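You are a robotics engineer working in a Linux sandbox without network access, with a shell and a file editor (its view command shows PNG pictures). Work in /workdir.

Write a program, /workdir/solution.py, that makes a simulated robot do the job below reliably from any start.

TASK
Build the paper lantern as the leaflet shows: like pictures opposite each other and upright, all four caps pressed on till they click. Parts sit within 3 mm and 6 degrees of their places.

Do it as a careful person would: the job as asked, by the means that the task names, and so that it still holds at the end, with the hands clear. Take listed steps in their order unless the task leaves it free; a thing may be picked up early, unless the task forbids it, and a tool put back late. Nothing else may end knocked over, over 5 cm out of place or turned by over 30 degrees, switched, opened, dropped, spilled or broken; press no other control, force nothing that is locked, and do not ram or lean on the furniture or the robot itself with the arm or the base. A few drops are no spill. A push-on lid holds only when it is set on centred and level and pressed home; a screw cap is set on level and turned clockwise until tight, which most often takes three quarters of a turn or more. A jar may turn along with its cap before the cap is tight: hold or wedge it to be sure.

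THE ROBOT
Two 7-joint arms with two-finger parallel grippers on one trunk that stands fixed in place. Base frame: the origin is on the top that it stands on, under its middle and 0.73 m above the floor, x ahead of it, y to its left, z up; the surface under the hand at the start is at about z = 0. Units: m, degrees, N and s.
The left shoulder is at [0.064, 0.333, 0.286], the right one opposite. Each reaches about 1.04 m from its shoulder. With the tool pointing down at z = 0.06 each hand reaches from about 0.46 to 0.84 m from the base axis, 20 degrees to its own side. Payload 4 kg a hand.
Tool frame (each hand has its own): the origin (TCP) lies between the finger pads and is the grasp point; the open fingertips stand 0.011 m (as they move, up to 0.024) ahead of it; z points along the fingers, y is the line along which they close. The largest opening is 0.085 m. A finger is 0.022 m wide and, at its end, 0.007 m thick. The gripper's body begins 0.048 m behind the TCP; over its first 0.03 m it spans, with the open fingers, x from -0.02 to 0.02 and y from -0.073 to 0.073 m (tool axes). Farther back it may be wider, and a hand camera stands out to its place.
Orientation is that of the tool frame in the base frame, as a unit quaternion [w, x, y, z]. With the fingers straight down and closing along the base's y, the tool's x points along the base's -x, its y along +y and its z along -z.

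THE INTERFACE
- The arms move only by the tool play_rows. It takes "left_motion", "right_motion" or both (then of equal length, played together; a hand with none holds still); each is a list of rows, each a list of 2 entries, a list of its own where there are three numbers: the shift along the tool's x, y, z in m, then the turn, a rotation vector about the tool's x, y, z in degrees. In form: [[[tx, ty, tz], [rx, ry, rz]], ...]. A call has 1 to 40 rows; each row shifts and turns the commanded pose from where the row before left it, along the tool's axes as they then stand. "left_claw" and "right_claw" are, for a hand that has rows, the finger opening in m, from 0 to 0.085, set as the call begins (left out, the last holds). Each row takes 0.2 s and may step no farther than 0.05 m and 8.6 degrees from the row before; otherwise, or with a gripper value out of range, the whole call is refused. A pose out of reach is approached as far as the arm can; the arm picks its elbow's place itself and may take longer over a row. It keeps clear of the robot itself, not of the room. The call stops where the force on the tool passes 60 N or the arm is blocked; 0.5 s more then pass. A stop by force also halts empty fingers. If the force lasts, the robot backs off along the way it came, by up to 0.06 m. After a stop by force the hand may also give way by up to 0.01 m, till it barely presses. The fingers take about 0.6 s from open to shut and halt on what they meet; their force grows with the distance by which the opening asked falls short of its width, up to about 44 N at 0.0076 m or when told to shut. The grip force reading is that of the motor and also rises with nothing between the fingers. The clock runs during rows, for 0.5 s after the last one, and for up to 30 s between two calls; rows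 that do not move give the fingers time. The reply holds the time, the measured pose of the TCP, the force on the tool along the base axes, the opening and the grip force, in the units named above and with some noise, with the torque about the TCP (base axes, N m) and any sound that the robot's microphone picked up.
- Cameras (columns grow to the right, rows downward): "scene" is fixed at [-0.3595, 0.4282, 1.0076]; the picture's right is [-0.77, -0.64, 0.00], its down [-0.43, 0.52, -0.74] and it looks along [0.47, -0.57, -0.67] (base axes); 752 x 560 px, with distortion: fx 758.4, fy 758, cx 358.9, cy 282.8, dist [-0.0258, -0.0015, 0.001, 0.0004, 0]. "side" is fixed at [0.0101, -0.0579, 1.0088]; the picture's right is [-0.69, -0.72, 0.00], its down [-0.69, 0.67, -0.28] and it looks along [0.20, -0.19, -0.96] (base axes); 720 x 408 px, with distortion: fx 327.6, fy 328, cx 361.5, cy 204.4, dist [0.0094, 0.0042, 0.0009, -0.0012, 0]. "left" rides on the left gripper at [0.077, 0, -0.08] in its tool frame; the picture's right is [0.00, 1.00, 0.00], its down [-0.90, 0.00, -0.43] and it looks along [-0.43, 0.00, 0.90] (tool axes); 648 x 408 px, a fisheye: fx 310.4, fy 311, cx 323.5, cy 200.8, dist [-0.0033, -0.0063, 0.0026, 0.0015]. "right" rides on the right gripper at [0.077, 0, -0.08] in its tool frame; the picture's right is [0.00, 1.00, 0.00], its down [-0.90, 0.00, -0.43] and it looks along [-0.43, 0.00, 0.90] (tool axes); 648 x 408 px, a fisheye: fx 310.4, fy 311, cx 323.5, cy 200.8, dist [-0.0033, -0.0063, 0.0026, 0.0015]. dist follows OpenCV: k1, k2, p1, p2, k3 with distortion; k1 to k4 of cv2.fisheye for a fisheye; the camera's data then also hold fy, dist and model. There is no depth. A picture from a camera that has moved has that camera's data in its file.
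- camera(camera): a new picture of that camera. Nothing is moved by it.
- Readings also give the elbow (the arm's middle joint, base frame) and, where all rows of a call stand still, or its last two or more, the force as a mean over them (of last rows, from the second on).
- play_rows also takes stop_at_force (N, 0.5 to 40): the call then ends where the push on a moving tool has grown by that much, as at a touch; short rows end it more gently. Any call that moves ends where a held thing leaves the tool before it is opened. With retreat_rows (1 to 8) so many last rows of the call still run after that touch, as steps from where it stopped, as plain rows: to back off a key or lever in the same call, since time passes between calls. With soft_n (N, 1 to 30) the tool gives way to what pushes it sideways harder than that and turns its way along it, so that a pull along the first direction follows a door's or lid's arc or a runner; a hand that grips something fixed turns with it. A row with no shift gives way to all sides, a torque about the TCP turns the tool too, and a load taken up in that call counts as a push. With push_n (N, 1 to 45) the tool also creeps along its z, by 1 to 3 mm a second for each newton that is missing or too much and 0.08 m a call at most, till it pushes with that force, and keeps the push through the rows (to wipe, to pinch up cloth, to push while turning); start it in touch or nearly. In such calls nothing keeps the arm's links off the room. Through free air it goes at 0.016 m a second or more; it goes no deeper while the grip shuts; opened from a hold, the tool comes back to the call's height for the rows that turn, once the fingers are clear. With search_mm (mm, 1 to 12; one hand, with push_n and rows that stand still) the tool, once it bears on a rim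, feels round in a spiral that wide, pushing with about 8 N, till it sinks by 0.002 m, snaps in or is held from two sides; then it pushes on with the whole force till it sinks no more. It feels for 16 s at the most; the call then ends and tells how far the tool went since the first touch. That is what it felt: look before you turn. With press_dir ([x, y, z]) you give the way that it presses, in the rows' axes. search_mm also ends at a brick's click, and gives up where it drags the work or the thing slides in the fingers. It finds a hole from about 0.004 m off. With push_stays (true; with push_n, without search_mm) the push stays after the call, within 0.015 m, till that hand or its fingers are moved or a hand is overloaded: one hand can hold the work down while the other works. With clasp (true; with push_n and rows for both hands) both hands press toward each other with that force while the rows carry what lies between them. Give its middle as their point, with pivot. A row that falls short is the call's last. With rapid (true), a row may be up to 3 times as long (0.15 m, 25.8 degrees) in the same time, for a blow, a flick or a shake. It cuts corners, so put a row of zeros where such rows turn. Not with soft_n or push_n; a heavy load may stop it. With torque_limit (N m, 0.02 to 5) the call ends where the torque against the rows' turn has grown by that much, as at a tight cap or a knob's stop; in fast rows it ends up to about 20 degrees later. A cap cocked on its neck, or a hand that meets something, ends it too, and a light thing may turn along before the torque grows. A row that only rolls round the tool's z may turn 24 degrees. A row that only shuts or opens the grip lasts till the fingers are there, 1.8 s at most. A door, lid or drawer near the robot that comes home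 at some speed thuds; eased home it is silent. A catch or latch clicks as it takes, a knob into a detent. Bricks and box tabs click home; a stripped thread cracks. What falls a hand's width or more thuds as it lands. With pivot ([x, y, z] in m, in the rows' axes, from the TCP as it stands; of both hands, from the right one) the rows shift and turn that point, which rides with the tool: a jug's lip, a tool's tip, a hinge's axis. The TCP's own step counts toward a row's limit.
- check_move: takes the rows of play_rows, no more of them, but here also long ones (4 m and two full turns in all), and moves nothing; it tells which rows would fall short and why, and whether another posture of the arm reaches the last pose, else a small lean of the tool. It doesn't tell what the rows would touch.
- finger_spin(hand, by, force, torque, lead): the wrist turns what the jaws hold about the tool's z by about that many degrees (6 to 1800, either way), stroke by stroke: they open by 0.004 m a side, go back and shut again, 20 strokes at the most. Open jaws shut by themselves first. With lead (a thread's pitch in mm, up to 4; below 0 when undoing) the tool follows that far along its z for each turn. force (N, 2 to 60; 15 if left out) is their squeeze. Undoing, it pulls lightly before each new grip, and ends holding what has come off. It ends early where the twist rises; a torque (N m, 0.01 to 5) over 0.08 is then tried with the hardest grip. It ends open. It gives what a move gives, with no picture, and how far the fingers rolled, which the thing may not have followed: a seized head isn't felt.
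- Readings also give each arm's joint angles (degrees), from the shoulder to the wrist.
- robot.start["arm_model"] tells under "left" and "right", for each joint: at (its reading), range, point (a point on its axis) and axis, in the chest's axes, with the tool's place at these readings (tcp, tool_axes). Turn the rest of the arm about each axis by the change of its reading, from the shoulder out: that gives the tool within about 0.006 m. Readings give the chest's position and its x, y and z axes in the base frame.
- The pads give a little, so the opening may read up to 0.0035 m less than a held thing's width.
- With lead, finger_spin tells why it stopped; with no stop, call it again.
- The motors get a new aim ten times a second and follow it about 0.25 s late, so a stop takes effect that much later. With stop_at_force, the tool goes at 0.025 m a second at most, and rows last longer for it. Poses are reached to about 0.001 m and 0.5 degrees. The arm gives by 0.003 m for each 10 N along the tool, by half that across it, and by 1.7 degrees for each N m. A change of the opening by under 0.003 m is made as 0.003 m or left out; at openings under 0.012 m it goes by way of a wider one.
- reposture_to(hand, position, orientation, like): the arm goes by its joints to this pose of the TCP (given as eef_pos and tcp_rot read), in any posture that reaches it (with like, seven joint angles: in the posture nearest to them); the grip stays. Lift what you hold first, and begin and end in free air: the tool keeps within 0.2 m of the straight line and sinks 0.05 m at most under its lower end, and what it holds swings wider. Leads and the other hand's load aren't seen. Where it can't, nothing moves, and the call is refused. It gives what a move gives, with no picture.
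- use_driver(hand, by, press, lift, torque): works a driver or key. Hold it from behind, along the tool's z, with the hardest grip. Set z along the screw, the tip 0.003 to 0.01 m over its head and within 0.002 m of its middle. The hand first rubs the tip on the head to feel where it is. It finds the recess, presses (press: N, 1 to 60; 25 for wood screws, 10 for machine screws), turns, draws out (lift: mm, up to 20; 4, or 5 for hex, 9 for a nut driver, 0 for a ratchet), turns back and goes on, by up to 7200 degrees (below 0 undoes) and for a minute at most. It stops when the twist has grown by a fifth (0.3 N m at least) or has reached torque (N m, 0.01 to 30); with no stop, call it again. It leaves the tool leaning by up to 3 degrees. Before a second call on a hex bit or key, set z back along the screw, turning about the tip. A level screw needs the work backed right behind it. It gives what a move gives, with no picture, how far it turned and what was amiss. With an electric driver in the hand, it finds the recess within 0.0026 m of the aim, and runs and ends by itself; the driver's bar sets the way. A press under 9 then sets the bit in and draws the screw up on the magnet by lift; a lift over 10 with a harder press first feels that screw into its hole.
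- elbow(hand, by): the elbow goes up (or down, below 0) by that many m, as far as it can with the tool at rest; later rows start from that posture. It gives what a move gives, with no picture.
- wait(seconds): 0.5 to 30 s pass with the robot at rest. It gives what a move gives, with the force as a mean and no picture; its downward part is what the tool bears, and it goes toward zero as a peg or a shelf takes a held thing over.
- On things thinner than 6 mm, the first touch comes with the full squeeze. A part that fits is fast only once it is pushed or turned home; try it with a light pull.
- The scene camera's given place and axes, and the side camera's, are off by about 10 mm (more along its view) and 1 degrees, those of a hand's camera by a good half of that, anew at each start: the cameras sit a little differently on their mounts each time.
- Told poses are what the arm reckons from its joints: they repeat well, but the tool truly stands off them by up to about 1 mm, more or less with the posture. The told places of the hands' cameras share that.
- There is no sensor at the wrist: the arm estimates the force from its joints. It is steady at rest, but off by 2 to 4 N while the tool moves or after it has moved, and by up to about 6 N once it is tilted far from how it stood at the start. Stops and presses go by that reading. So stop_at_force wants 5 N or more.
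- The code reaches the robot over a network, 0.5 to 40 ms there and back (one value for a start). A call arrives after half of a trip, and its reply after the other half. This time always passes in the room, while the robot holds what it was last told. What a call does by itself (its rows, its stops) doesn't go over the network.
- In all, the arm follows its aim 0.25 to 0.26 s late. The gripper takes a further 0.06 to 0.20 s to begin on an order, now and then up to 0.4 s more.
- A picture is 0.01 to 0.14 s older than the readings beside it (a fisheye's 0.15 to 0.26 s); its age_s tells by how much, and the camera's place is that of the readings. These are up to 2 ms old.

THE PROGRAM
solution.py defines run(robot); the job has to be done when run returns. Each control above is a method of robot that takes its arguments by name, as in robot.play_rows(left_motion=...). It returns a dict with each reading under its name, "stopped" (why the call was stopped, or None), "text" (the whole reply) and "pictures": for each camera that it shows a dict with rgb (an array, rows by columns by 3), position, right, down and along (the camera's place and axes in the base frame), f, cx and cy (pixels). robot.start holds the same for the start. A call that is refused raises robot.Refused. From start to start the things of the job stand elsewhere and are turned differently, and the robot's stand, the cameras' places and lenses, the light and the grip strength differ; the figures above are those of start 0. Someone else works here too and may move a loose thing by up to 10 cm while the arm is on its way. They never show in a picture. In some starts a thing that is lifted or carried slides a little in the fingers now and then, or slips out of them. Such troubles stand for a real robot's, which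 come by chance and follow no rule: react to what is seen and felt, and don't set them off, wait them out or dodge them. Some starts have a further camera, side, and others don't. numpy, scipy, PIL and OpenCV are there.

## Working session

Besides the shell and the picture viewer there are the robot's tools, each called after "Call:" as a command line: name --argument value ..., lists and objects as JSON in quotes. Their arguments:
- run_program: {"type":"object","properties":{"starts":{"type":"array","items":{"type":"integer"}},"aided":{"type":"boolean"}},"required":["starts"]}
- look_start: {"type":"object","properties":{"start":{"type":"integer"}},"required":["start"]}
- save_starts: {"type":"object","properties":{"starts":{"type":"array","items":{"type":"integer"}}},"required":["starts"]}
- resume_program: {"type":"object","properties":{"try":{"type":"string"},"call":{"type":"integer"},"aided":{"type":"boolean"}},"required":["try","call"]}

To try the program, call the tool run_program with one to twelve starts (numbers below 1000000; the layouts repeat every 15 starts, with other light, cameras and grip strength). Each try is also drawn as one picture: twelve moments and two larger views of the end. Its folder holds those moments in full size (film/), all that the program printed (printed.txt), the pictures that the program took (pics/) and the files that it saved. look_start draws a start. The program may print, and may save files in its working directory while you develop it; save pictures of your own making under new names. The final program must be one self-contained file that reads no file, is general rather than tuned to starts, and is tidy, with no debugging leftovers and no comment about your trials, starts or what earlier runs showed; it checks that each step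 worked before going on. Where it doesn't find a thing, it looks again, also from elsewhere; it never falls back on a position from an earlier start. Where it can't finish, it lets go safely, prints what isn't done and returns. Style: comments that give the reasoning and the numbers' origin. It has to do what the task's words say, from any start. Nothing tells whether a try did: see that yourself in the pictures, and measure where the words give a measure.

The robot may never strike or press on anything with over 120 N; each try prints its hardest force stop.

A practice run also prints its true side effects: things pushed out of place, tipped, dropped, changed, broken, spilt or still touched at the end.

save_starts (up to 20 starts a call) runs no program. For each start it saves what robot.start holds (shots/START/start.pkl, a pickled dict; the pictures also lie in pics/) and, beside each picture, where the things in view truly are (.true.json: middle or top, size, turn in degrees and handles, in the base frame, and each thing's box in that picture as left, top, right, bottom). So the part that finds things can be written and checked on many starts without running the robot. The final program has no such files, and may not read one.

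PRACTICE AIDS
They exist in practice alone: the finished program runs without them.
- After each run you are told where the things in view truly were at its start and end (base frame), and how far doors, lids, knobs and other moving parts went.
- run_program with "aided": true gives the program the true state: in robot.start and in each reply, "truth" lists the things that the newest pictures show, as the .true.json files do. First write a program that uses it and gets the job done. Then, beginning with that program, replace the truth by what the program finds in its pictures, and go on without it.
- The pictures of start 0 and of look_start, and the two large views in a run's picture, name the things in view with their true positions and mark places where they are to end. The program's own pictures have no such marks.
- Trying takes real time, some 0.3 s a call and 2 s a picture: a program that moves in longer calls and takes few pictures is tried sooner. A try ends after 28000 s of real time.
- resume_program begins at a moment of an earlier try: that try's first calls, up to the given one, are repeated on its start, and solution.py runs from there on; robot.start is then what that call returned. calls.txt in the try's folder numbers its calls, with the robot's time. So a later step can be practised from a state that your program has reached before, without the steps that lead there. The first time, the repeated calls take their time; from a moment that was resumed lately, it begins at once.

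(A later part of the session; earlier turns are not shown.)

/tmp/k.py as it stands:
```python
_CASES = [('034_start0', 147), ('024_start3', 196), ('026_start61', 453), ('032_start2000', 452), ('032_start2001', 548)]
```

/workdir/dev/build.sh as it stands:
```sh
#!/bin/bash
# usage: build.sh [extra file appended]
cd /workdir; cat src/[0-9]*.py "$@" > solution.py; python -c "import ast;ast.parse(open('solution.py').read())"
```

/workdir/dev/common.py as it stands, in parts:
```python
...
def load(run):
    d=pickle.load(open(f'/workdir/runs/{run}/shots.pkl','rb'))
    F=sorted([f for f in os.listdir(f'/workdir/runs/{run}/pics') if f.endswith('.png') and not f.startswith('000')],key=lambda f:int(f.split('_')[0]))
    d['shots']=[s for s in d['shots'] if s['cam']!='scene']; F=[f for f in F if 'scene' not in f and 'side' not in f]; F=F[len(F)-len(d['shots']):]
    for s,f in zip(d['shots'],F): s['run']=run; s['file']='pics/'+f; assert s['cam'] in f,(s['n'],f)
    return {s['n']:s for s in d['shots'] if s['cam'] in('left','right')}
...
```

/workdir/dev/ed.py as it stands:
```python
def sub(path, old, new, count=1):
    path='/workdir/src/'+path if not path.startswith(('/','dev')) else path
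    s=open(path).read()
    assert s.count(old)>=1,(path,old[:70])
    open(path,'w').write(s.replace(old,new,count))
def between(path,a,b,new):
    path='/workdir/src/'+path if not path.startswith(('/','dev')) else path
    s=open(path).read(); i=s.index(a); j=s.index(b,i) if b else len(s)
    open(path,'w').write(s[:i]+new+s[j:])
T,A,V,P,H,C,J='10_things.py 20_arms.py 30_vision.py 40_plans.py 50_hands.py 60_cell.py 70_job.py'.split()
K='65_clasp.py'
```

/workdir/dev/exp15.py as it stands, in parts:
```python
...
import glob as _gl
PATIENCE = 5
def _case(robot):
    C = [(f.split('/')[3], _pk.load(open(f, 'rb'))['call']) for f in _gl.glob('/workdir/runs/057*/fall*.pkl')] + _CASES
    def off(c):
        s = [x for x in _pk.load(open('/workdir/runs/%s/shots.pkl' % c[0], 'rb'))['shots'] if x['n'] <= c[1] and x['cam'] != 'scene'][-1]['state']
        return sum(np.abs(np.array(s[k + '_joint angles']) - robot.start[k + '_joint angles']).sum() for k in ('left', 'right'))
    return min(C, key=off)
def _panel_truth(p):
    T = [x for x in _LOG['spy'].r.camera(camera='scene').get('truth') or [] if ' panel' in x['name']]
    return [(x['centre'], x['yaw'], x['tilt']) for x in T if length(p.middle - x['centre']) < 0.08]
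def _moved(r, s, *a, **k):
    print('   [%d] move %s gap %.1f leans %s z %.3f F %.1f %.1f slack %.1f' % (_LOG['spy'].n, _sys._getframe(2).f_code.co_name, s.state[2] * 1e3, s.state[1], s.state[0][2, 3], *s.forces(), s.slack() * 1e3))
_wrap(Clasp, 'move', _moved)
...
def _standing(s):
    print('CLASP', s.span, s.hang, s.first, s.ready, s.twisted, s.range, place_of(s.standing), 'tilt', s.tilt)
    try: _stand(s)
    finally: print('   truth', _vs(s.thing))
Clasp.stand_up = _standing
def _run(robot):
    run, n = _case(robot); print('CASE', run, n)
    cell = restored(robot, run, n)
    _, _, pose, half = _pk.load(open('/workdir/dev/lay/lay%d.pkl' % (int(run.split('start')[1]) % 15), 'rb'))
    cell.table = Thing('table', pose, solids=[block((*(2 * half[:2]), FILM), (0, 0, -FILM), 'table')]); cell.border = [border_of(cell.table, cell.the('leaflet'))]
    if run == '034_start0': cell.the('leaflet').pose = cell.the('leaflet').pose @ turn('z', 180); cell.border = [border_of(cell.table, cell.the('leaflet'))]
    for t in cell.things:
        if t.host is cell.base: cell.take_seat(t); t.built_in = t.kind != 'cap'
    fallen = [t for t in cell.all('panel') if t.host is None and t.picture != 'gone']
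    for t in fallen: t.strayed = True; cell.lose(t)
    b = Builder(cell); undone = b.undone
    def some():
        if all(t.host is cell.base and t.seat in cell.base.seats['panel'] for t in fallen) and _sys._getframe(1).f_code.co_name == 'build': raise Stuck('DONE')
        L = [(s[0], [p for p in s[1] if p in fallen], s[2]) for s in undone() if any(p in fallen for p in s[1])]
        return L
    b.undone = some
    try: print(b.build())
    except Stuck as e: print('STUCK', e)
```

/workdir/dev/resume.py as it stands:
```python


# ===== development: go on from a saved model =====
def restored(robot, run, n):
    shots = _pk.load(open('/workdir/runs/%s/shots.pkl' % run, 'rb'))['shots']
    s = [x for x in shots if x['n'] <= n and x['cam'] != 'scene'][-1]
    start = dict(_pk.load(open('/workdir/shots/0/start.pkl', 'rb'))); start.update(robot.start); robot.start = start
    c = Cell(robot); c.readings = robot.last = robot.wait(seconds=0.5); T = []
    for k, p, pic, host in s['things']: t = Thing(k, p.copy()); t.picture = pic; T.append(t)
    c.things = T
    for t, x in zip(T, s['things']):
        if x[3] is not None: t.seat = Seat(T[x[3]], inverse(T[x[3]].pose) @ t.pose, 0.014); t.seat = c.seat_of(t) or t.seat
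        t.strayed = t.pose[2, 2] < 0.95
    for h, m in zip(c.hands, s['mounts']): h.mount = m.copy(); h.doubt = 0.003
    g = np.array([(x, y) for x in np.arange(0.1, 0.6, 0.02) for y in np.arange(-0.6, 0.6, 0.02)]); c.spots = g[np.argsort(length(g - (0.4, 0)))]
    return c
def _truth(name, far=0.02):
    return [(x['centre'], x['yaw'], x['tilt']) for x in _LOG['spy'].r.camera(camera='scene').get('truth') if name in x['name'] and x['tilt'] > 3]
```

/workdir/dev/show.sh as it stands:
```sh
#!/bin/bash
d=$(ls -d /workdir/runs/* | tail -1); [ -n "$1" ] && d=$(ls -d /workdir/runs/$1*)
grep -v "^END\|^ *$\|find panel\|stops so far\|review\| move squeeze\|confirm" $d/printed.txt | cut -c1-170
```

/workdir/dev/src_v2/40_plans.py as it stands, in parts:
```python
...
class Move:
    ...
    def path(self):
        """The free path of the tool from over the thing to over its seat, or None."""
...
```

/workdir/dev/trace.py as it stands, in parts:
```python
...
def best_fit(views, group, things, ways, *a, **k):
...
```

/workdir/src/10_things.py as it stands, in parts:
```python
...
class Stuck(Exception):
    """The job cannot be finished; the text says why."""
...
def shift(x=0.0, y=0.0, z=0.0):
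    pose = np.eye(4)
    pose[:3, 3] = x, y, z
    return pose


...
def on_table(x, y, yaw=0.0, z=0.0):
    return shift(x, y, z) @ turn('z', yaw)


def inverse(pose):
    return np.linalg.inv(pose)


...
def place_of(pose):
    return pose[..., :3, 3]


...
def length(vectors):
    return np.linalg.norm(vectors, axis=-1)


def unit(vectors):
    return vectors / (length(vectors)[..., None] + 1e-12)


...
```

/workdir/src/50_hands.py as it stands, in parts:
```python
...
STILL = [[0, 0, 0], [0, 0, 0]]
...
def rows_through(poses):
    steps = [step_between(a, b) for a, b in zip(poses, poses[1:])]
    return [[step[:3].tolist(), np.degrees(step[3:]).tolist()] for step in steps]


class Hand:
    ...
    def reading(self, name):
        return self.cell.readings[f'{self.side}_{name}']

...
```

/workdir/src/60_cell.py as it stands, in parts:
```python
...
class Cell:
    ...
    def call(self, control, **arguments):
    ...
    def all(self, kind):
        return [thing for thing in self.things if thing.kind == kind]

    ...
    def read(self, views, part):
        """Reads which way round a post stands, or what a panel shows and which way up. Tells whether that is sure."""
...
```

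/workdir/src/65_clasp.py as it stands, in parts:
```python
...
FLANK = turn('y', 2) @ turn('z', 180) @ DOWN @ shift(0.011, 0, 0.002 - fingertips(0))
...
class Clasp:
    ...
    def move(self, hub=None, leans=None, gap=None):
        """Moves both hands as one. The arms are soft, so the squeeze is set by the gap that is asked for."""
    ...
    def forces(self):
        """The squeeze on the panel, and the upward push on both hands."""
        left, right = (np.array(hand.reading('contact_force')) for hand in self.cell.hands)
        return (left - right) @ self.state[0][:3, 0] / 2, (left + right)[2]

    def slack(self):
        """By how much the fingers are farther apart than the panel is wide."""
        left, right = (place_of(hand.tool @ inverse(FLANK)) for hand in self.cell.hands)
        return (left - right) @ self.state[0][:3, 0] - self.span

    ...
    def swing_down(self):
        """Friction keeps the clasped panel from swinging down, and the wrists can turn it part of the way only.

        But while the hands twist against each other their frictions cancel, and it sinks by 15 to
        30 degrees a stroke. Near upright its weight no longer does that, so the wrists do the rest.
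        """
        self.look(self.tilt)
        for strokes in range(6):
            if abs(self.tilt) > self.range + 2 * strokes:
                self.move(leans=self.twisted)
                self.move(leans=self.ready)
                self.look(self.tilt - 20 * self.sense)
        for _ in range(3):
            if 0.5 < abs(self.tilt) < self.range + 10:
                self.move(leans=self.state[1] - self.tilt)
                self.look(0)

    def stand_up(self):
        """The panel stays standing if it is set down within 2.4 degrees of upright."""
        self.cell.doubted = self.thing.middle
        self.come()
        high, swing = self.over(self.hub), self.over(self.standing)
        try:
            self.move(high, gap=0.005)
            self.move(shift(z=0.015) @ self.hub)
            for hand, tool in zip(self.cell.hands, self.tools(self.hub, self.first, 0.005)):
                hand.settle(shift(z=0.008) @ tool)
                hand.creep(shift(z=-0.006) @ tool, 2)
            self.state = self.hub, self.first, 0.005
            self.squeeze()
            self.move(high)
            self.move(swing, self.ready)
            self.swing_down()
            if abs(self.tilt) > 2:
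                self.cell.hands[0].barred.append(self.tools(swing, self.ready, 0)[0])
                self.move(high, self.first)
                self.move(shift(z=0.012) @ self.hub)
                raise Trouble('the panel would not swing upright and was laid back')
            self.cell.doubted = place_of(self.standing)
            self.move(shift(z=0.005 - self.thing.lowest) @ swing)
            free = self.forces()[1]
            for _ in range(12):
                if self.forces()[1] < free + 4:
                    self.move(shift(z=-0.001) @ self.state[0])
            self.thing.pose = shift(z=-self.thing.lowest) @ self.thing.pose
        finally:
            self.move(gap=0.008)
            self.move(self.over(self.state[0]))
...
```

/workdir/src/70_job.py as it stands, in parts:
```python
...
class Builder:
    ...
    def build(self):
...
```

```bash
cd /workdir; dev/show.sh | sed -n '71,140p' | grep -v "move swing\|look panel"; grep -n "thud\|heard" runs/067_start3003/printed.txt | head; sed -n '625,650p' runs/067_start3003/calls.txt | cut -c1-200; ls runs/067_start3003/pics | head -50 | tr '\n' ' '
```

```text
   [457] move stand_up gap 5.0 leans [ 0 20] z 0.059 F -1.1 0.8 slack 9.3
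   [496] move stand_up gap -5.0 leans [ 0 20] z 0.150 F 9.9 -1.3 slack 0.3
   [497] move stand_up gap -5.0 leans [-20   0] z 0.150 F 6.8 1.8 slack -0.2
   tilt -83.9
   tilt -56.6
   tilt -31.5
   tilt 0.4
   [511] move stand_up gap -5.0 leans [11.527 31.527] z 0.113 F 7.5 1.3 slack -0.1
   [512] move stand_up gap -5.0 leans [11.527 31.527] z 0.112 F 8.3 0.9 slack -0.1
   [513] move stand_up gap -5.0 leans [11.527 31.527] z 0.111 F 8.2 2.1 slack -0.1
   [514] move stand_up gap -5.0 leans [11.527 31.527] z 0.110 F 9.2 5.1 slack -0.1
   [515] move stand_up gap -5.0 leans [11.527 31.527] z 0.109 F 9.6 9.4 slack -0.4
   [516] move stand_up gap 8.0 leans [11.527 31.527] z 0.109 F -2.2 0.5 slack 15.5
   [517] move stand_up gap 8.0 leans [11.527 31.527] z 0.150 F -0.5 -1.5 slack 16.7
   [518] move stand_up gap 35.0 leans [-20   0] z 0.150 F -1.9 2.1 slack 70.7
   truth err [-33.6   9.3  42.3] 5.6 t78 toadstool
Going on after this: the panel had to be stood up
  [546] t=1437.5 elbow  ['right hand out of reach, approached as far as the arm can: row 1'] [0.3297, -0.1168, 0.1605] F [-0.1, 0.1, 1.7] 0.0853 0.1
    [561] on_crown cap(1) 0.60 by [ 35.1 501.7  12. ] 95.8 err [-194.5  200.9   12. ] -0.1 t0 
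    [561] find cap(1) 0.68 by [ -35.3 -501.9  -11.9] 96.0 err [0.2 0.  0. ] -0.1 t0 
    [561] find cap(1) 0.69 by [ 0.1 -0.  -0.4] 1.0 err [ 0.4  0.  -0.4] -0.2 t0 
    [561] find cap(1) 0.21 by [-0.1  3.9  0.4] 179.4 err [0.3 4.  0. ] -0.1 t0 
    [561] find cap(1) 0.51 by [-0.4 -4.  -6.6] 2.0 err [-0.1  0.  -6.6] -0.1 t0 
    [561] find cap(1) 0.52 by [ 0.7 -0.6  6.6] 121.2 err [ 0.6 -0.6 -0. ] -0.1 t0 
    [561] find cap(1) 0.45 by [ 0.   3.1 -2.9] 0.5 err [ 0.6  2.5 -2.9] 0.4 t0 
    [561] find cap(1) 0.59 by [-2.8 -4.5  2.9] 44.5 err [-2.2 -2.   0. ] -0.1 t0 
    [561] find cap(1) 0.51 by [ 0.4  2.5 -3. ] 0.3 err [-1.8  0.5 -3. ] -0.4 t0 
    [561] find cap(1) 0.53 by [ 1.8 -0.5  3. ] 45.4 err [ 0.  0. -0.] 0.0 t0 
    [561] find cap(1) 0.57 by [-0.   2.5 -2.8] 0.3 err [ 0.   2.5 -2.8] -0.2 t0 
    [561] find cap(1) 0.48 by [ 2.1 -4.7  2.8] 44.8 err [ 2.1 -2.2  0. ] -0.4 t0 
    [561] find cap(1) 0.48 by [ 0.6  2.6 -3. ] 0.3 err [ 2.7  0.4 -3. ] -0.5 t0 
    [561] find cap(1) 0.46 by [-3.1 -0.8  3. ] 46.0 err [-0.4 -0.4  0. ] -0.5 t0 
    [561] find cap(1) 0.52 by [-0.7  2.  -4. ] 2.3 err [-1.2  1.6 -4. ] 0.4 t0 
    [561] find cap(1) 0.48 by [ 1. -3.  4.] 46.9 err [-0.1 -1.4  0. ] 0.3 t0 
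    [561] find cap(1) 0.47 by [ 2.6  1.2 -3.6] 2.2 err [ 2.5 -0.2 -3.6] 0.4 t0 
    [561] find cap(1) 0.40 by [-2.7 -0.7  3.6] 45.8 err [-0.2 -1.   0. ] 0.1 t0 
    [561] find cap(1) 0.62 by [ 0.1 -1.  -3.6] 1.3 err [-0.1 -2.  -3.6] 0.1 t0 
    [561] find cap(1) 0.41 by [-1.4  3.8  3.6] 44.7 err [-1.5  1.8  0. ] -0.3 t0 
    [561] find cap(1) 0.42 by [ 0.4 -0.1 -0.5] 0.2 err [-1.2  1.6 -0.5] -0.4 t0 
    [561] find cap(1) 0.58 by [-0.2 -3.7  0.5] 73.5 err [-1.4 -2.1  0. ] 0.1 t0 
    [561] find cap(1) 0.39 by [-0.2  3.  -1. ] 28.2 err [-1.6  0.9 -1. ] 0.1 t0 
    [561] find cap(1) 0.58 by [ 0.2 -2.3  1. ] 52.7 err [-1.4 -1.4  0. ] -0.0 t0 
    [561] find cap(1) 0.58 by [ 0.7  2.1 -1.3] 29.2 err [-0.7  0.7 -1.3] 0.1 t0 
    [561] find cap(1) 0.57 by [ 2.3 -2.3  1.3] 52.1 err [ 1.6 -1.6  0. ] -0.2 t0 
    [561] find cap(1) 0.52 by [ 0.4  1.9 -1.2] 28.3 err [ 2.   0.3 -1.2] -0.4 t0 
    [561] find cap(1) 0.43 by [-2.4 -1.2  1.2] 53.3 err [-0.4 -0.9  0. ] 0.1 t0 
    [561] find cap(1) 0.35 by [ 2.4  2.2 -1. ] 28.1 err [ 2.   1.2 -1. ] -0.4 t0 
    [561] find cap(1) 0.44 by [-1.3  0.2  1. ] 52.4 err [0.7 1.5 0. ] 0.2 t0 
    [561] find cap(1) 0.36 by [-0.8  0.2 -0.2] 28.8 err [-0.1  1.6 -0.2] -0.3 t0 
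    [561] find cap(1) 0.49 by [-0.9 -4.1  0.2] 53.4 err [-1.  -2.5  0. ] 0.1 t0 
    [561] find cap(1) 0.43 by [1.3 3.5 1.2] 28.3 err [0.3 1.  1.2] -0.0 t0 
    [561] find cap(1) 0.39 by [-1.6  0.2 -1.2] 52.8 err [-1.3  1.1  0. ] 0.1 t0 
    [561] find cap(1) 0.32 by [0.1 0.  1.7] 28.5 err [-1.2  1.2  1.7] -0.5 t0 
    [561] find cap(1) 0.51 by [ 0.3 -0.4 -1.7] 52.5 err [-1.   0.8  0. ] 0.1 t0 
    [561] find cap(1) 0.40 by [-0.2  0.3  1.5] 27.7 err [-1.2  1.1  1.5] -0.3 t0 
    [561] find cap(1) 0.20 by [ 1.6  2.8 -1.5] 96.1 err [0.4 4.  0. ] -0.0 t0 
    [561] find cap(1) 0.55 by [-0.7 -3.7 -2.3] 30.1 err [-0.3  0.3 -2.2] 0.5 t0 
    [561] find cap(1) 0.22 by [0.6 3.8 2.3] 93.6 err [0.3 4.1 0. ] -0.1 t0 
    [561] find cap(1) 0.42 by [-1.4 -5.2 -1.9] 30.1 err [-1.1 -1.1 -1.9] -0.2 t0 
    [561] find cap(1) 0.22 by [1.5 5.1 1.9] 93.9 err [0.3 4.  0. ] -0.0 t0 
    [561] find cap(1) 0.32 by [-1.1 -1.  -2.1] 31.8 err [-0.7  3.  -2.1] 0.4 t0 
625 803.9 s play_rows
626 807.0 s play_rows
627 807.0 s camera
628 807.1 s camera
629 811.1 s play_rows
630 811.1 s camera
631 811.2 s camera
632 812.6 s play_rows
633 812.6 s camera
634 812.6 s camera
635 815.2 s play_rows
636 816.3 s play_rows
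637 817.4 s play_rows
638 818.5 s play_rows
639 819.6 s play_rows
640 821.4 s play_rows
641 823.9 s play_rows
642 827.4 s play_rows
643 827.6 s check_move
644 830.7 s play_rows
645 833.1 s reposture_to
646 836.1 s reposture_to
647 836.3 s check_move
648 839.3 s play_rows
649 842.2 s play_rows
650 844.9 s play_rows
1018_left.json 1018_left.png 1020_right.json 1020_right.png 1063_left.json 1063_left.png 1064_right.json 1064_right.png 1067_left.json 1067_left.png 1068_right.json 1068_right.png 1071_left.json 1071_left.png 1072_right.json 1072_right.png 1075_left.json 1075_left.png 1076_right.json 1076_right.png 1094_right.json 1094_right.png 1099_right.json 1099_right.png 1104_right.json 1104_right.png 1108_right.json 1108_right.png 1114_right.json 1114_right.png 1121_right.json 1121_right.png 1128_right.json 1128_right.png 1132_right.json 1132_right.png 1136_right.json 1136_right.png 1141_right.json 1141_right.png 1146_right.json 1146_right.png 1147_scene.json 1147_scene.png 557_right.json 557_right.png 562_right.json 562_right.png 566_right.json 566_right.png 
```

```bash
cd /workdir; cat > dev/exp17.py <<'EOF'

def _run(robot):
    cell = restored(robot, '067_start3003', 129); L, R = cell.hands
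    def truth():
        T = robot.r.camera(camera='scene').get('truth')
        return [(x['centre'], x['yaw'], x['tilt']) for x in T if ('panel' in x['name'] and 'rack' not in x['name'] and -0.24 < x['centre'][1] < -0.08)]
    tips = lambda: [place_of(h.tool @ inverse(FLANK)) for h in cell.hands]
    x = unit((tips()[0] - tips()[1]) * (1, 1, 0)); y = np.cross((0, 0, 1), x); F = np.array([x, y, (0, 0, 1)]); o = np.mean(tips(), 0) * (1, 1, 0)
    def show(w): print(w, *[np.round(F @ (t - o) * 1e3, 1) for t in tips()], *[np.round(F @ h.reading('contact_force'), 1) for h in cell.hands], truth())
    def both(gap=0, z=0, n=1):
        cell.call('play_rows', **{h.side + '_motion': rows_through([shift(*(k / n * (s * gap * x + (0, 0, z)))) @ h.tool for k in range(n + 1)]) + [STILL] * 2 for h, s in zip(cell.hands, (1, -1))})
    show('start'); both(z=-0.052, n=8); show('low')
    free = sum(h.reading('contact_force')[2] for h in cell.hands)
    for n in range(16):
        both(z=-0.0007); show('down')
        if sum(h.reading('contact_force')[2] for h in cell.hands) > free + 3: break
    for n in range(9): both(gap=0.001); show('out')
    both(gap=0.004); show('out'); both(z=0.03, n=4); show('up'); both(z=0.03, n=4); show('up'); cell.call('wait', seconds=3); show('later')
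EOF
dev/build.sh dev/trace.py dev/resume.py dev/exp17.py
```

```text
(no output)
```

Call:
resume_program --try "067_start3003" --call 634 --aided true

```text
start 3003: the program ran to its end; ended at 845 s after 49 calls; force stops 0; side effects: none; picture: runs/068_start3003/film.png
truly, at the start (base frame, m): lantern base middle [0.468, 0.016, 0.013], turned 157.0 degrees; battery candle middle [0.621, -0.165, 0.036], turned -122.0 degrees; grooved post middle [0.37, 0.16, 0.095], turned 90.0 degrees; grooved post middle [0.37, 0.21, 0.095], turned -180.0 degrees; grooved post middle [0.37, 0.26, 0.095], turned 90.0 degrees; grooved post middle [0.37, 0.31, 0.095], turned 0.0 degrees; toadstool panel middle [0.506, -0.322, 0.071], turned 57.0 degrees; fir panel middle [0.468, -0.297, 0.071], turned 57.0 degrees; toadstool panel middle [0.393, -0.249, 0.071], turned 57.0 degrees; fir panel middle [0.431, -0.273, 0.071], turned 57.0 degrees; crown frame middle [0.51, 0.35, 0.006], turned 96.0 degrees; post cap middle [0.639, 0.172, 0.011], turned 50.0 degrees; post cap middle [0.618, -0.009, 0.011], turned 107.0 degrees; post cap middle [0.409, -0.129, 0.011], turned -164.0 degrees; post cap middle [0.636, 0.055, 0.011], turned 165.0 degrees; panel rack middle [0.451, -0.286, 0.014], turned 57.0 degrees
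truly, at the end (base frame, m): lantern base middle [0.468, 0.016, 0.013], turned 157.0 degrees; battery candle middle [0.469, 0.016, 0.052], turned -86.0 degrees; grooved post middle [0.498, -0.06, 0.097], turned 67.0 degrees; grooved post middle [0.438, 0.091, 0.097], turned -114.0 degrees; grooved post middle [0.544, 0.046, 0.097], turned 157.0 degrees; grooved post middle [0.391, -0.014, 0.097], turned -23.0 degrees; toadstool panel middle [0.542, -0.133, 0.016], turned 27.0 degrees; fir panel middle [0.465, -0.295, 0.071], turned 58.0 degrees; toadstool panel middle [0.521, -0.007, 0.091], turned 66.0 degrees; fir panel middle [0.426, -0.271, 0.071], turned 58.0 degrees; crown frame middle [0.51, 0.35, 0.006], turned 96.0 degrees; post cap middle [0.639, 0.172, 0.011], turned 50.0 degrees; post cap middle [0.618, -0.009, 0.011], turned 107.0 degrees; post cap middle [0.409, -0.129, 0.011], turned -164.0 degrees; post cap middle [0.636, 0.055, 0.011], turned 165.0 degrees; panel rack middle [0.445, -0.282, 0.014], turned 58.0 degrees
```

```bash
cd /workdir; dev/show.sh | head -70
```

```text
start [ 51.9  -0.  146.6] [-51.9  -0.  148.4] [ 6.1 -0.4  0. ] [-7.6  0.1  0.2] [([0.561, -0.162, 0.12], 24.0, 1)]
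low [52.3 -0.1 95.4] [-51.7  -0.2  95.1] [ 6.8 -0.1  1.2] [-7.1  1.2  2.5] [([0.561, -0.162, 0.068], 24.0, 1)]
down [52.2 -0.3 94.4] [-51.5  -0.2  95.2] [ 6.8 -0.6  1.4] [-7.   1.3  2.4] [([0.561, -0.162, 0.068], 24.0, 1)]
down [51.9 -0.3 94.4] [-52.1  -0.1  94.3] [ 6.6 -0.6  1.3] [-7.3  1.1  2.1] [([0.561, -0.162, 0.067], 24.0, 1)]
down [52.1 -0.1 93.7] [-52.   -0.   94.3] [ 6.3 -0.6  1.7] [-7.1  1.1  2.1] [([0.561, -0.162, 0.067], 24.0, 1)]
down [51.5 -0.2 92.7] [-52.1   0.   93.7] [ 7.1 -0.6  1.1] [-8.   0.2  1.7] [([0.561, -0.162, 0.066], 24.0, 1)]
down [52.6 -0.2 92.1] [-51.1   0.7  92.9] [ 7.8 -0.3  1.5] [-8.2 -0.   2.1] [([0.561, -0.162, 0.065], 24.0, 1)]
down [52.7 -0.4 91.7] [-51.    0.7  92.8] [ 7.6 -0.4  1.7] [-8.   0.1  2.6] [([0.561, -0.162, 0.065], 23.0, 1)]
down [52.9 -0.4 91.3] [-50.7   0.7  92.6] [ 7.6 -0.3  1.7] [-8.1  0.1  3.8] [([0.562, -0.162, 0.065], 23.0, 1)]
down [52.8  0.  91.3] [-50.8   0.8  92.5] [ 7.8 -0.9  2.2] [-8.2  0.3  3.8] [([0.561, -0.161, 0.065], 24.0, 1)]
down [53.  -0.4 91.2] [-50.9   0.5  91.8] [7.  0.3 3.5] [-8.3 -0.5  5. ] [([0.562, -0.162, 0.065], 24.0, 1)]
out [52.8 -0.4 91.2] [-51.1   0.5  91.7] [ 6.9 -0.   3.4] [-6.2 -0.5  4.1] [([0.561, -0.162, 0.065], 23.0, 1)]
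out [52.6 -0.8 90.8] [-51.3   0.5  91.7] [5.3 0.1 3.4] [-5.  -0.6  3.5] [([0.561, -0.162, 0.065], 23.0, 1)]
out [52.3 -1.2 90.1] [-51.9   0.5  91.7] [3.8 0.1 1.7] [-4.1 -0.5  3.7] [([0.561, -0.162, 0.065], 23.0, 1)]
out [52.1 -1.5 89.9] [-52.1   0.5  91.7] [3.  0.4 1.9] [-3.3 -0.4  3.4] [([0.561, -0.163, 0.065], 23.0, 1)]
out [51.3 -1.3 88.9] [-52.7   0.6  91.8] [1.8 0.6 0.6] [-2.5 -0.5  1.9] [([0.56, -0.163, 0.065], 23.0, 1)]
out [50.8 -1.6 88.7] [-53.4   0.6  92. ] [1.7 0.7 1.3] [-1.8 -0.5  1. ] [([0.56, -0.163, 0.065], 23.0, 1)]
out [50.1 -1.9 88.8] [-53.9   0.6  92. ] [0.9 0.6 0.8] [-1.3 -0.4  0.9] [([0.559, -0.163, 0.065], 23.0, 1)]
out [51.2 -1.2 88.4] [-54.7   0.3  91.9] [-0.6  0.6  0.2] [ 0.6 -0.1  0.7] [([0.555, -0.154, 0.064], 23.0, 9)]
out [52.5 -1.7 88.4] [-55.9  -0.   91.6] [-0.9  0.2  0.2] [1.3 0.4 1.8] [([0.549, -0.145, 0.06], 18.0, 24)]
out [56.6 -2.  88.5] [-59.5   1.2  91.5] [-2.6  0.5  0.1] [ 0.5 -0.2  0.9] [([0.542, -0.133, 0.016], 27.0, 77)]
up [ 56.1  -1.7 119.3] [-59.8   0.2 121.3] [-2.1 -0.3 -0.5] [ 0.8  1.4 -0.2] [([0.542, -0.133, 0.016], 27.0, 77)]
up [ 55.8  -2.1 149.1] [-59.7   0.5 150.9] [-1.5 -0.6 -0.5] [1.2 0.3 0.2] [([0.542, -0.133, 0.016], 27.0, 77)]
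later [ 55.7  -2.1 149. ] [-59.8   0.4 150.8] [-1.5 -0.6 -0.5] [1.2 0.2 0.2] [([0.542, -0.133, 0.016], 27.0, 77)]
real time 126 s, cpu 1 s
```

```bash
cd /workdir; python - <<'EOF'
s=open('dev/exp17.py').read()
s=s.replace("def both(gap=0, z=0, n=1):","def both(gap=0, z=0, n=1, side=0):").replace("s * gap * x + (0, 0, z)","s * gap * x + side * y + (0, 0, z)")
i=s.index("    show('start')")
s=s[:i]+'''    p = min(cell.all('panel'), key=lambda t: length(t.middle - (0.561, -0.162, 0.12))); p.seat = None
    def look(w):
        mid = np.mean(tips(), 0); hub = on_table(mid[0], mid[1], np.degrees(np.arctan2(x[1], x[0])), mid[2]); out = []
        V = [h.look() for h in cell.hands]
        for views in (V, V[:1], V[1:]):
            p.pose = hub @ shift(z=-0.092)
            s = best_fit(views, [p], cell.things, [(p.pose, (0.002, 0.003, 0.003, 8, 2, 2), 12)], hub, bonus=0.03)
            q = inverse(hub) @ p.pose
            out.append('%.2f tilt %.2f roll %.2f at %s' % (s, np.degrees(np.arctan2(-q[1, 2], q[2, 2])), np.degrees(np.arctan2(q[0, 2], q[2, 2])), np.round(q[:3, 3] * 1e3, 1)))
        print('  LOOK', w, ' | '.join(out))
    show('start'); look('start'); both(z=-0.052, n=8); show('low')
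    free = sum(h.reading('contact_force')[2] for h in cell.hands)
    for n in range(16):
        both(z=-0.0007)
        if sum(h.reading('contact_force')[2] for h in cell.hands) > free + 3: break
    show('down'); look('down'); both(side=_SIDE); show('side'); look('side')
    for n in range(5): both(gap=0.001)
    show('out'); look('out')
    for n in range(3): both(gap=0.001); show('out')
    both(gap=0.004); show('out'); look('free'); both(z=0.03, n=4); show('up'); look('up')
'''
open('dev/exp17.py','w').write(s)
EOF
echo "_SIDE = 0.0022" > /tmp/k2.py; dev/build.sh dev/trace.py dev/resume.py dev/exp17.py /tmp/k2.py
```

```text
(no output)
```

Call:
resume_program --try "067_start3003" --call 634 --aided true

```text
start 3003: the program ran to its end; ended at 839 s after 43 calls; force stops 0; side effects: none; picture: runs/069_start3003/film.png
truly, at the start (base frame, m): lantern base middle [0.468, 0.016, 0.013], turned 157.0 degrees; battery candle middle [0.621, -0.165, 0.036], turned -122.0 degrees; grooved post middle [0.37, 0.16, 0.095], turned 90.0 degrees; grooved post middle [0.37, 0.21, 0.095], turned -180.0 degrees; grooved post middle [0.37, 0.26, 0.095], turned 90.0 degrees; grooved post middle [0.37, 0.31, 0.095], turned 0.0 degrees; toadstool panel middle [0.506, -0.322, 0.071], turned 57.0 degrees; fir panel middle [0.468, -0.297, 0.071], turned 57.0 degrees; toadstool panel middle [0.393, -0.249, 0.071], turned 57.0 degrees; fir panel middle [0.431, -0.273, 0.071], turned 57.0 degrees; crown frame middle [0.51, 0.35, 0.006], turned 96.0 degrees; post cap middle [0.639, 0.172, 0.011], turned 50.0 degrees; post cap middle [0.618, -0.009, 0.011], turned 107.0 degrees; post cap middle [0.409, -0.129, 0.011], turned -164.0 degrees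; post cap middle [0.636, 0.055, 0.011], turned 165.0 degrees; panel rack middle [0.451, -0.286, 0.014], turned 57.0 degrees
truly, at the end (base frame, m): lantern base middle [0.468, 0.016, 0.013], turned 157.0 degrees; battery candle middle [0.469, 0.016, 0.052], turned -86.0 degrees; grooved post middle [0.497, -0.061, 0.097], turned 67.0 degrees; grooved post middle [0.438, 0.091, 0.097], turned -114.0 degrees; grooved post middle [0.544, 0.046, 0.097], turned 157.0 degrees; grooved post middle [0.391, -0.014, 0.097], turned -23.0 degrees; toadstool panel middle [0.559, -0.163, 0.065], turned 23.0 degrees; fir panel middle [0.465, -0.295, 0.071], turned 58.0 degrees; toadstool panel middle [0.521, -0.007, 0.091], turned 66.0 degrees; fir panel middle [0.426, -0.271, 0.071], turned 58.0 degrees; crown frame middle [0.51, 0.35, 0.006], turned 96.0 degrees; post cap middle [0.639, 0.172, 0.011], turned 50.0 degrees; post cap middle [0.618, -0.009, 0.011], turned 107.0 degrees; post cap middle [0.409, -0.129, 0.011], turned -164.0 degrees; post cap middle [0.636, 0.055, 0.011], turned 165.0 degrees; panel rack middle [0.445, -0.282, 0.014], turned 58.0 degrees
```

```bash
cd /workdir; dev/show.sh | grep -v "look panel" | head -70
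```

```text
start [ 51.9  -0.  146.7] [-51.9  -0.  148.4] [ 6.1 -0.4  0. ] [-7.5  0.   0.2] [([0.561, -0.162, 0.12], 24.0, 1)]
  LOOK start 0.91 tilt -0.79 roll 0.26 at [ -0.8  -1.6 -90.2] | 0.98 tilt -1.14 roll 0.70 at [ -1.7  -2.2 -91.1] | 0.94 tilt -0.76 roll -0.86 at [  2.1  -1.2 -91.2]
low [52.   0.2 96. ] [-51.8   0.1  95.9] [ 6.3 -0.1  1.5] [-7.7  0.   2.5] [([0.561, -0.162, 0.069], 24.0, 1)]
down [52.5  0.  91.4] [-51.3   0.3  92.7] [ 6.3 -0.1  2.6] [-7.8 -0.2  4.9] [([0.561, -0.161, 0.065], 24.0, 1)]
  LOOK down 0.88 tilt -0.65 roll 0.23 at [ -1.   -1.4 -90.2] | 0.98 tilt -1.17 roll 0.64 at [ -1.8  -2.  -91. ] | 0.92 tilt -0.59 roll -0.90 at [  2.2  -1.  -91.1]
side [52.7  2.3 91.2] [-51.5   2.6  92. ] [ 5.7 -0.5  2.7] [-7.1 -0.2  3.7] [([0.56, -0.16, 0.065], 24.0, 2)]
  LOOK side 0.88 tilt -2.15 roll 0.31 at [ -0.8  -3.9 -90.2] | 0.95 tilt -2.45 roll 0.61 at [ -1.5  -4.5 -91.1] | 0.79 tilt -2.00 roll -0.16 at [  0.4  -3.2 -91.9]
out [51.2  1.  90.6] [-52.8   2.   92. ] [ 0.9 -0.7  2. ] [-1.6  0.7  1.8] [([0.559, -0.161, 0.065], 23.0, 1)]
  LOOK out 0.86 tilt -1.42 roll 0.16 at [ -0.8  -2.4 -89.3] | 0.95 tilt -1.97 roll 0.63 at [ -1.8  -3.4 -90.9] | 0.92 tilt -0.93 roll -1.03 at [  2.5  -1.1 -91.1]
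out [50.5  0.7 90.2] [-53.6   2.4  92.8] [ 1.  -0.9  0.9] [-1.4  0.4  1.8] [([0.558, -0.162, 0.065], 23.0, 1)]
out [50.5  0.7 90.2] [-53.6   2.3  92.9] [-0.2 -1.1  1.1] [-0.1  0.5  1.7] [([0.558, -0.162, 0.066], 23.0, 1)]
out [51.3  1.  90. ] [-54.4   1.9  93.1] [-1.1 -0.9  0.9] [0.8 0.9 0.8] [([0.559, -0.163, 0.065], 23.0, 0)]
out [54.9  1.  90.2] [-58.5   1.8  92.8] [-2.3 -0.4  0.6] [0.9 1.  1.8] [([0.559, -0.163, 0.065], 23.0, 0)]
  LOOK free 0.82 tilt -0.63 roll 0.53 at [ -1.2  -2.2 -89.8] | 0.93 tilt -1.13 roll 0.79 at [ -1.7  -3.  -91. ] | 0.76 tilt -0.47 roll -0.25 at [  0.6  -1.1 -91.7]
up [ 54.8   0.4 120.3] [-59.    2.  122.4] [-2.2 -1.1 -1.1] [ 0.2  0.6 -0.9] [([0.559, -0.163, 0.065], 23.0, 0)]
  LOOK up 0.68 tilt -0.32 roll 0.51 at [ -0.9  -2.  -92.1] | 0.77 tilt 3.63 roll -3.82 at [  8.8   6.6 -95.6] | 0.87 tilt -0.62 roll 0.38 at [ -0.8  -1.6 -92.2]
real time 41 s, cpu 2 s
```

```bash
cd /workdir; python - <<'EOF'
import sys; sys.path.insert(0,'dev')
from ed import *
sub(K,'''                self.move(leans=self.state[1] - self.tilt)
                self.look(0)

    def stand_up(self):
        """The panel stays standing if it is set down within 2.4 degrees of upright."""
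''','''                self.move(leans=self.state[1] - self.tilt)
            self.move(gap=self.state[2] / 2 + self.slack() / 4 if count == 0 else None)
            self.look(0)

    def set_down(self):
        """A panel topples from 2.4 degrees on, or from the jolt of a strained arm let loose. So all is done gently."""
        self.move(shift(z=0.004 - self.thing.lowest) @ self.state[0])
        free = self.forces()[1]
        for _ in range(14):
            if self.forces()[1] < free + 2.5:
                self.move(shift(z=-0.0007) @ self.state[0])
        for gap in np.arange(self.state[2], 0.003, 0.0007):
            self.move(gap=gap)
        self.thing.pose = shift(z=-self.thing.lowest) @ self.thing.pose

    def stand_up(self):
''')
sub(K,"        for _ in range(3):\n            if 0.5","        for count in range(3):\n            if 0.5")
between(K,"            self.move(shift(z=0.005 - self.thing.lowest) @ swing)","        finally:","            self.set_down()\n")
s=open('dev/exp15.py').read().replace("s.slack() * 1e3))","s.slack() * 1e3), _panel_truth(s.thing) if _sys._getframe(2).f_code.co_name == 'stand_up' and s.state[2] > 0.006 else '')")
open('dev/exp15.py','w').write(s)
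EOF
sed -i 's/| move squeeze/| move squeeze\\|find cap\\|on_crown\\|look panel\\| move set_down\\| move swing/' dev/show.sh; sed -i 's/^PATIENCE = 5/PATIENCE = 4/' dev/exp15.py; dev/build.sh dev/trace.py dev/resume.py dev/exp15.py /tmp/k.py; sed -n '/def swing_down/,/def stand_up/p' src/65_clasp.py
```

```text
    def swing_down(self):
        """Friction keeps the clasped panel from swinging down, and the wrists can turn it part of the way only.

        But while the hands twist against each other their frictions cancel, and it sinks by 15 to
        30 degrees a stroke. Near upright its weight no longer does that, so the wrists do the rest.
        """
        self.look(self.tilt)
        for strokes in range(6):
            if abs(self.tilt) > self.range + 2 * strokes:
                self.move(leans=self.twisted)
                self.move(leans=self.ready)
                self.look(self.tilt - 20 * self.sense)
        for count in range(3):
            if 0.5 < abs(self.tilt) < self.range + 10:
                self.move(leans=self.state[1] - self.tilt)
            self.move(gap=self.state[2] / 2 + self.slack() / 4 if count == 0 else None)
            self.look(0)

    def set_down(self):
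        """A panel topples from 2.4 degrees on, or from the jolt of a strained arm let loose. So all is done gently."""
        self.move(shift(z=0.004 - self.thing.lowest) @ self.state[0])
        free = self.forces()[1]
        for _ in range(14):
            if self.forces()[1] < free + 2.5:
                self.move(shift(z=-0.0007) @ self.state[0])
        for gap in np.arange(self.state[2], 0.003, 0.0007):
            self.move(gap=gap)
        self.thing.pose = shift(z=-self.thing.lowest) @ self.thing.pose

    def stand_up(self):
```

Call:
resume_program --try "057_start3004" --call 740 --aided true

```text
start 3004: the program ran to its end; ended at 2319 s after 821 calls; force stops 1, the hardest at 78 N; side effects: none; picture: runs/070_start3004/film.png
truly, at the start (base frame, m): lantern base middle [0.105, -0.169, 0.013], turned -96.0 degrees; battery candle middle [-0.049, -0.154, 0.036], turned 4.0 degrees; grooved post middle [0.178, -0.407, 0.095], turned -61.0 degrees; grooved post middle [0.202, -0.451, 0.095], turned 29.0 degrees; grooved post middle [0.226, -0.495, 0.095], turned -61.0 degrees; grooved post middle [0.25, -0.538, 0.095], turned -151.0 degrees; toadstool panel middle [0.098, 0.025, 0.071], turned -92.0 degrees; fir panel middle [0.143, 0.023, 0.071], turned -92.0 degrees; toadstool panel middle [0.233, 0.02, 0.071], turned -92.0 degrees; fir panel middle [0.188, 0.022, 0.071], turned -92.0 degrees; crown frame middle [0.032, -0.529, 0.006], turned 106.0 degrees; post cap middle [-0.027, -0.314, 0.011], turned -84.0 degrees; post cap middle [0.26, -0.26, 0.011], turned 152.0 degrees; post cap middle [0.247, -0.119, 0.011], turned 151.0 degrees; post cap middle [-0.107, -0.333, 0.011], turned -5.0 degrees; paper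 lantern leaflet middle [0.407, -0.204, 0.133], turned -90.0 degrees
truly, at the end (base frame, m): lantern base middle [0.105, -0.169, 0.013], turned -96.0 degrees; battery candle middle [0.104, -0.169, 0.052], turned 27.0 degrees; grooved post middle [0.041, -0.22, 0.097], turned -6.0 degrees; grooved post middle [0.169, -0.118, 0.097], turned 175.0 degrees; grooved post middle [0.157, -0.233, 0.097], turned 84.0 degrees; grooved post middle [0.053, -0.105, 0.097], turned -95.0 degrees; toadstool panel middle [-0.023, -0.203, 0.017], turned 167.0 degrees; fir panel middle [0.099, -0.227, 0.091], turned -6.0 degrees; toadstool panel middle [0.163, -0.176, 0.091], turned -96.0 degrees; fir panel middle [0.306, 0.18, 0.003], turned 45.0 degrees; crown frame middle [0.032, -0.529, 0.006], turned 106.0 degrees; post cap middle [-0.027, -0.314, 0.011], turned -84.0 degrees; post cap middle [0.26, -0.26, 0.011], turned 152.0 degrees; post cap middle [0.247, -0.119, 0.011], turned 151.0 degrees; post cap middle [-0.107, -0.333, 0.011], turned -5.0 degrees
```

```bash
cd /workdir; dev/show.sh | head -70
```

```text
CASE 057_start3006 470
Going on after this: the right hand did not arrive: stopped in row 7 (right hand): the force on the tool passed its limit at 78 N (the readings are from after the stop); 
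    [453] find base(6) 0.02 by [ 312.6 -178.3    0. ] 1.0 err [207.6  -9.3   0.1] -24.4 t0 
    [453] find base(6) 0.02 by [56.7 -5.1 -0. ] 37.6 err [264.3 -14.3   0.1] 13.2 t0 
    [453] find base(6) 0.02 by [-65.4 136.5   0. ] 34.0 err [198.9 122.1   0.1] -20.9 t0 
    [492] find base(6) 0.08 by [  27.5 -183.7    0. ] 58.9 err [-77.5 -14.7   0.1] 33.4 t0 
    [492] find base(6) 0.05 by [-35.7 -57.5   0. ] 36.4 err [-113.2  -72.1    0.1] -20.2 t0 
    [492] find base(6) 0.04 by [-2.6 91.9 -0. ] 76.7 err [-115.7   19.8    0.1] -6.9 t0 
    [529] find base(6) 0.05 by [  15.6 -192.3   -0. ] 60.2 err [-89.4 -23.3   0.1] 34.8 t0 
    [529] find base(6) 0.04 by [-37.6  24.3   0. ] 34.3 err [-127.     1.     0.1] 0.5 t0 
    [529] find base(6) 0.05 by [ 14.5 -71.4   0. ] 68.5 err [-112.5  -70.4    0.1] -21.0 t0 
    [576] find base(6) 0.05 by [  16.7 -173.3   -0. ] 41.5 err [-88.3  -4.3   0.1] 16.1 t0 
    [576] find base(6) 0.04 by [-19.7 -61.    0. ] 36.3 err [-108.   -65.3    0.1] -37.7 t0 
    [576] find base(6) 0.03 by [-24.7  69.   -0. ] 50.8 err [-132.6    3.7    0.1] 1.5 t0 
STUCK a panel is nowhere to be seen
real time 1346 s, cpu 377 s
```

```bash
cd /workdir; python - <<'EOF'
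s=open('dev/exp15.py').read()
a=s.index("def _case(robot):"); b=s.index("def _panel_truth")
s=s[:a]+s[b:]
s=s.replace("run, n = _case(robot)","run, n = _CASE").replace("PATIENCE = 4","PATIENCE = 4\nimport time as _tm\n_T0 = _tm.time()")
s=s.replace("    def some():\n","    def some():\n        if _tm.time() - _T0 > 600: raise Stuck('TIME')\n")
open('dev/exp15.py','w').write(s)
import sys; sys.path.insert(0,'dev')
from ed import *
sub(K,'''        for count in range(3):
            if 0.5 < abs(self.tilt) < self.range + 10:
                self.move(leans=self.state[1] - self.tilt)
            self.move(gap=self.state[2] / 2 + self.slack() / 4 if count == 0 else None)
            self.look(0)
''','''        for gap in [self.state[2], *[self.state[2] + 0.002] * 2] if abs(self.tilt) < self.range + 10 else ():
            self.move(leans=self.state[1] - self.tilt, gap=gap)
            self.look(0)
''')
EOF
cat > dev/case.sh <<'EOF'
#!/bin/bash
cd /workdir; echo "_CASE = ('$1', $2)" > /tmp/k.py; dev/build.sh dev/trace.py dev/resume.py dev/exp15.py /tmp/k.py
EOF
chmod +x dev/case.sh; dev/case.sh 057_start3004 740; python - <<'EOF'
import glob,pickle
for f in sorted(glob.glob('/workdir/runs/057*/fall*.pkl')): print(f.split('/')[3],f[-5],pickle.load(open(f,'rb'))['call'],end='; ')
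EOF
```

```text
057_start3001 0 658; 057_start3001 1 658; 057_start3001 2 1651; 057_start3001 3 1651; 057_start3002 0 488; 057_start3002 1 488; 057_start3002 2 575; 057_start3003 0 504; 057_start3003 1 677; 057_start3004 0 620; 057_start3004 1 740; 057_start3006 0 470; 057_start3006 1 470; 057_start3007 0 497; 057_start3007 1 497; 057_start3007 2 848; 057_start3007 3 848; 057_start3007 4 848; 
```

Call:
resume_program --try "057_start3004" --call 740 --aided true

```text
start 3004: the program ran to its end; ended at 1626 s after 403 calls; force stops 0; side effects: none; picture: runs/071_start3004/film.png
truly, at the start (base frame, m): lantern base middle [0.105, -0.169, 0.013], turned -96.0 degrees; battery candle middle [-0.049, -0.154, 0.036], turned 4.0 degrees; grooved post middle [0.178, -0.407, 0.095], turned -61.0 degrees; grooved post middle [0.202, -0.451, 0.095], turned 29.0 degrees; grooved post middle [0.226, -0.495, 0.095], turned -61.0 degrees; grooved post middle [0.25, -0.538, 0.095], turned -151.0 degrees; toadstool panel middle [0.098, 0.025, 0.071], turned -92.0 degrees; fir panel middle [0.143, 0.023, 0.071], turned -92.0 degrees; toadstool panel middle [0.233, 0.02, 0.071], turned -92.0 degrees; fir panel middle [0.188, 0.022, 0.071], turned -92.0 degrees; crown frame middle [0.032, -0.529, 0.006], turned 106.0 degrees; post cap middle [-0.027, -0.314, 0.011], turned -84.0 degrees; post cap middle [0.26, -0.26, 0.011], turned 152.0 degrees; post cap middle [0.247, -0.119, 0.011], turned 151.0 degrees; post cap middle [-0.107, -0.333, 0.011], turned -5.0 degrees; paper lantern leaflet middle [0.407, -0.204, 0.133], turned -90.0 degrees
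truly, at the end (base frame, m): lantern base middle [0.105, -0.169, 0.013], turned -96.0 degrees; battery candle middle [0.104, -0.169, 0.052], turned 27.0 degrees; grooved post middle [0.041, -0.22, 0.097], turned -6.0 degrees; grooved post middle [0.169, -0.118, 0.097], turned 175.0 degrees; grooved post middle [0.157, -0.233, 0.097], turned 84.0 degrees; grooved post middle [0.053, -0.105, 0.097], turned -95.0 degrees; toadstool panel middle [-0.023, -0.203, 0.017], turned 167.0 degrees; fir panel middle [0.099, -0.227, 0.091], turned -6.0 degrees; toadstool panel middle [0.163, -0.176, 0.091], turned -96.0 degrees; fir panel middle [0.368, 0.164, 0.003], turned 23.0 degrees; crown frame middle [0.032, -0.529, 0.006], turned 106.0 degrees; post cap middle [-0.027, -0.314, 0.011], turned -84.0 degrees; post cap middle [0.26, -0.26, 0.011], turned 152.0 degrees; post cap middle [0.247, -0.119, 0.011], turned 151.0 degrees; post cap middle [-0.107, -0.333, 0.011], turned -5.0 degrees; panel rack middle [0.166, 0.023, 0.014], turned -92.0 degrees
```

```bash
cd /workdir; dev/show.sh | head -70
```

```text
CASE 057_start3004 740
  [10] t=1028.6 elbow  ['right hand out of reach, approached as far as the arm can: row 1'] [0.1771, 0.1955, 0.2542] F [0.3, 1.6, -0.4] 0.0853 0.1
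CLASP 0.104 0.11 [-10 -40] [ 10 -20] [ 10 -50] 40 [0.36  0.179 0.11 ] tilt 90.00000000000946
  [60] t=1122.3 elbow  ['right hand out of reach, approached as far as the arm can: row 1'] [0.3562, 0.2432, 0.1684] F [-0.9, 1.1, -0.2] 0.0 27.8
    [69] come panel(1) 0.64 by [ 2.1  0.7 -0. ] 0.0 err [ 2.   0.4 -0.3] 0.1 t90 fir
   [70] move stand_up gap 5.0 leans [-10 -40] z 0.150 F 1.1 -1.0 slack 10.8 
   [71] move stand_up gap 5.0 leans [-10 -40] z 0.018 F 0.3 1.6 slack 10.5 
   [103] move stand_up gap -5.0 leans [-10 -40] z 0.150 F 11.1 -2.3 slack 0.4 
   [104] move stand_up gap -5.0 leans [ 10 -20] z 0.150 F 9.7 0.8 slack 0.9 
   tilt 107.6
   tilt 83.5
   tilt 75.2
   tilt 67.6
   tilt 62.2
   tilt 57.0
   tilt 51.1
   [131] move stand_up gap -5.0 leans [-10 -40] z 0.150 F 12.9 -1.5 slack 0.2 
   [132] move stand_up gap -5.0 leans [-10 -40] z 0.015 F 12.1 -0.6 slack 0.7 
   [133] move stand_up gap 8.0 leans [-10 -40] z 0.015 F -0.6 -0.1 slack 13.9 []
   [134] move stand_up gap 8.0 leans [-10 -40] z 0.150 F 0.0 -2.4 slack 13.7 []
   [135] move stand_up gap 35.0 leans [-10 -40] z 0.150 F -0.5 -1.2 slack 68.4 []
   truth err [ 65.2  -2.3 120.7] -22.8 t90 fir
Going on after this: the panel would not swing upright and was laid back
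Going on after this: every way with the panel has failed once
CLASP 0.104 0.11 [-10 -30] [ 10 -20] [ 10 -50] 40 [0.361 0.181 0.11 ] tilt 89.99999999995616
  [186] t=1325.5 elbow  ['right hand out of reach, approached as far as the arm can: row 1'] [0.3591, 0.2465, 0.1685] F [-1.4, 1.2, -0.6] 0.0 27.2
    [195] come panel(1) 0.77 by [ 1.3 -0.3  0. ] 0.2 err [ 1.7 -0.  -0.3] -0.7 t90 fir
   [196] move stand_up gap 5.0 leans [-10 -30] z 0.150 F 0.5 -0.1 slack 9.5 
   [197] move stand_up gap 5.0 leans [-10 -30] z 0.018 F -0.3 1.5 slack 9.9 
   [226] move stand_up gap -5.0 leans [-10 -30] z 0.150 F 11.6 -1.7 slack 0.4 
   [227] move stand_up gap -5.0 leans [ 10 -20] z 0.150 F 10.7 0.2 slack 0.8 
   tilt 100.3
   tilt 78.2
   tilt 60.0
   tilt 49.8
   tilt 43.6
   tilt 0.1
   tilt 0.0
   tilt 0.1
   [270] move stand_up gap 8.0 leans [-33.715 -63.715] z 0.108 F -0.5 -0.1 slack 15.0 []
   [271] move stand_up gap 8.0 leans [-33.715 -63.715] z 0.150 F 0.6 -1.3 slack 15.1 []
   [272] move stand_up gap 35.0 leans [ 10 -20] z 0.150 F -0.9 -0.7 slack 69.0 []
   truth err [ 38.2 -62.2  63.1] -3.1 t90 fir
Going on after this: the panel had to be stood up
CLASP 0.104 0.11 [-20 -40] [ 10 -20] [ 10 -50] 40 [0.344 0.201 0.11 ] tilt 89.99999999997033
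    [336] come panel(1) 0.74 by [ 0.6 -1.1 -0. ] 0.1 err [ 0.5 -1.  -0.3] -0.5 t90 fir
   [337] move stand_up gap 5.0 leans [-20 -40] z 0.150 F 1.9 -1.5 slack 9.0 
   [338] move stand_up gap 5.0 leans [-20 -40] z 0.018 F 0.0 0.6 slack 10.2 
   [367] move stand_up gap -4.0 leans [-20 -40] z 0.150 F 7.9 -1.8 slack 0.7 
   [368] move stand_up gap -4.0 leans [ 10 -20] z 0.150 F 8.8 -0.3 slack 0.5 
   tilt 109.8
   tilt 96.3
   tilt 90.2
   tilt 83.5
   tilt 73.0
   [391] move stand_up gap 8.0 leans [ 10 -20] z 0.150 F -0.2 0.7 slack 15.4 []
   [392] move stand_up gap 8.0 leans [ 10 -20] z 0.150 F -0.2 0.8 slack 15.4 []
   [393] move stand_up gap 35.0 leans [ 10 -20] z 0.150 F -0.7 0.3 slack 69.8 []
   truth err [-10.1   8.7 118. ] 2.6 t90 fir
Going on after this: the panel is not between the hands
STUCK too many things went wrong
real time 447 s, cpu 75 s
```

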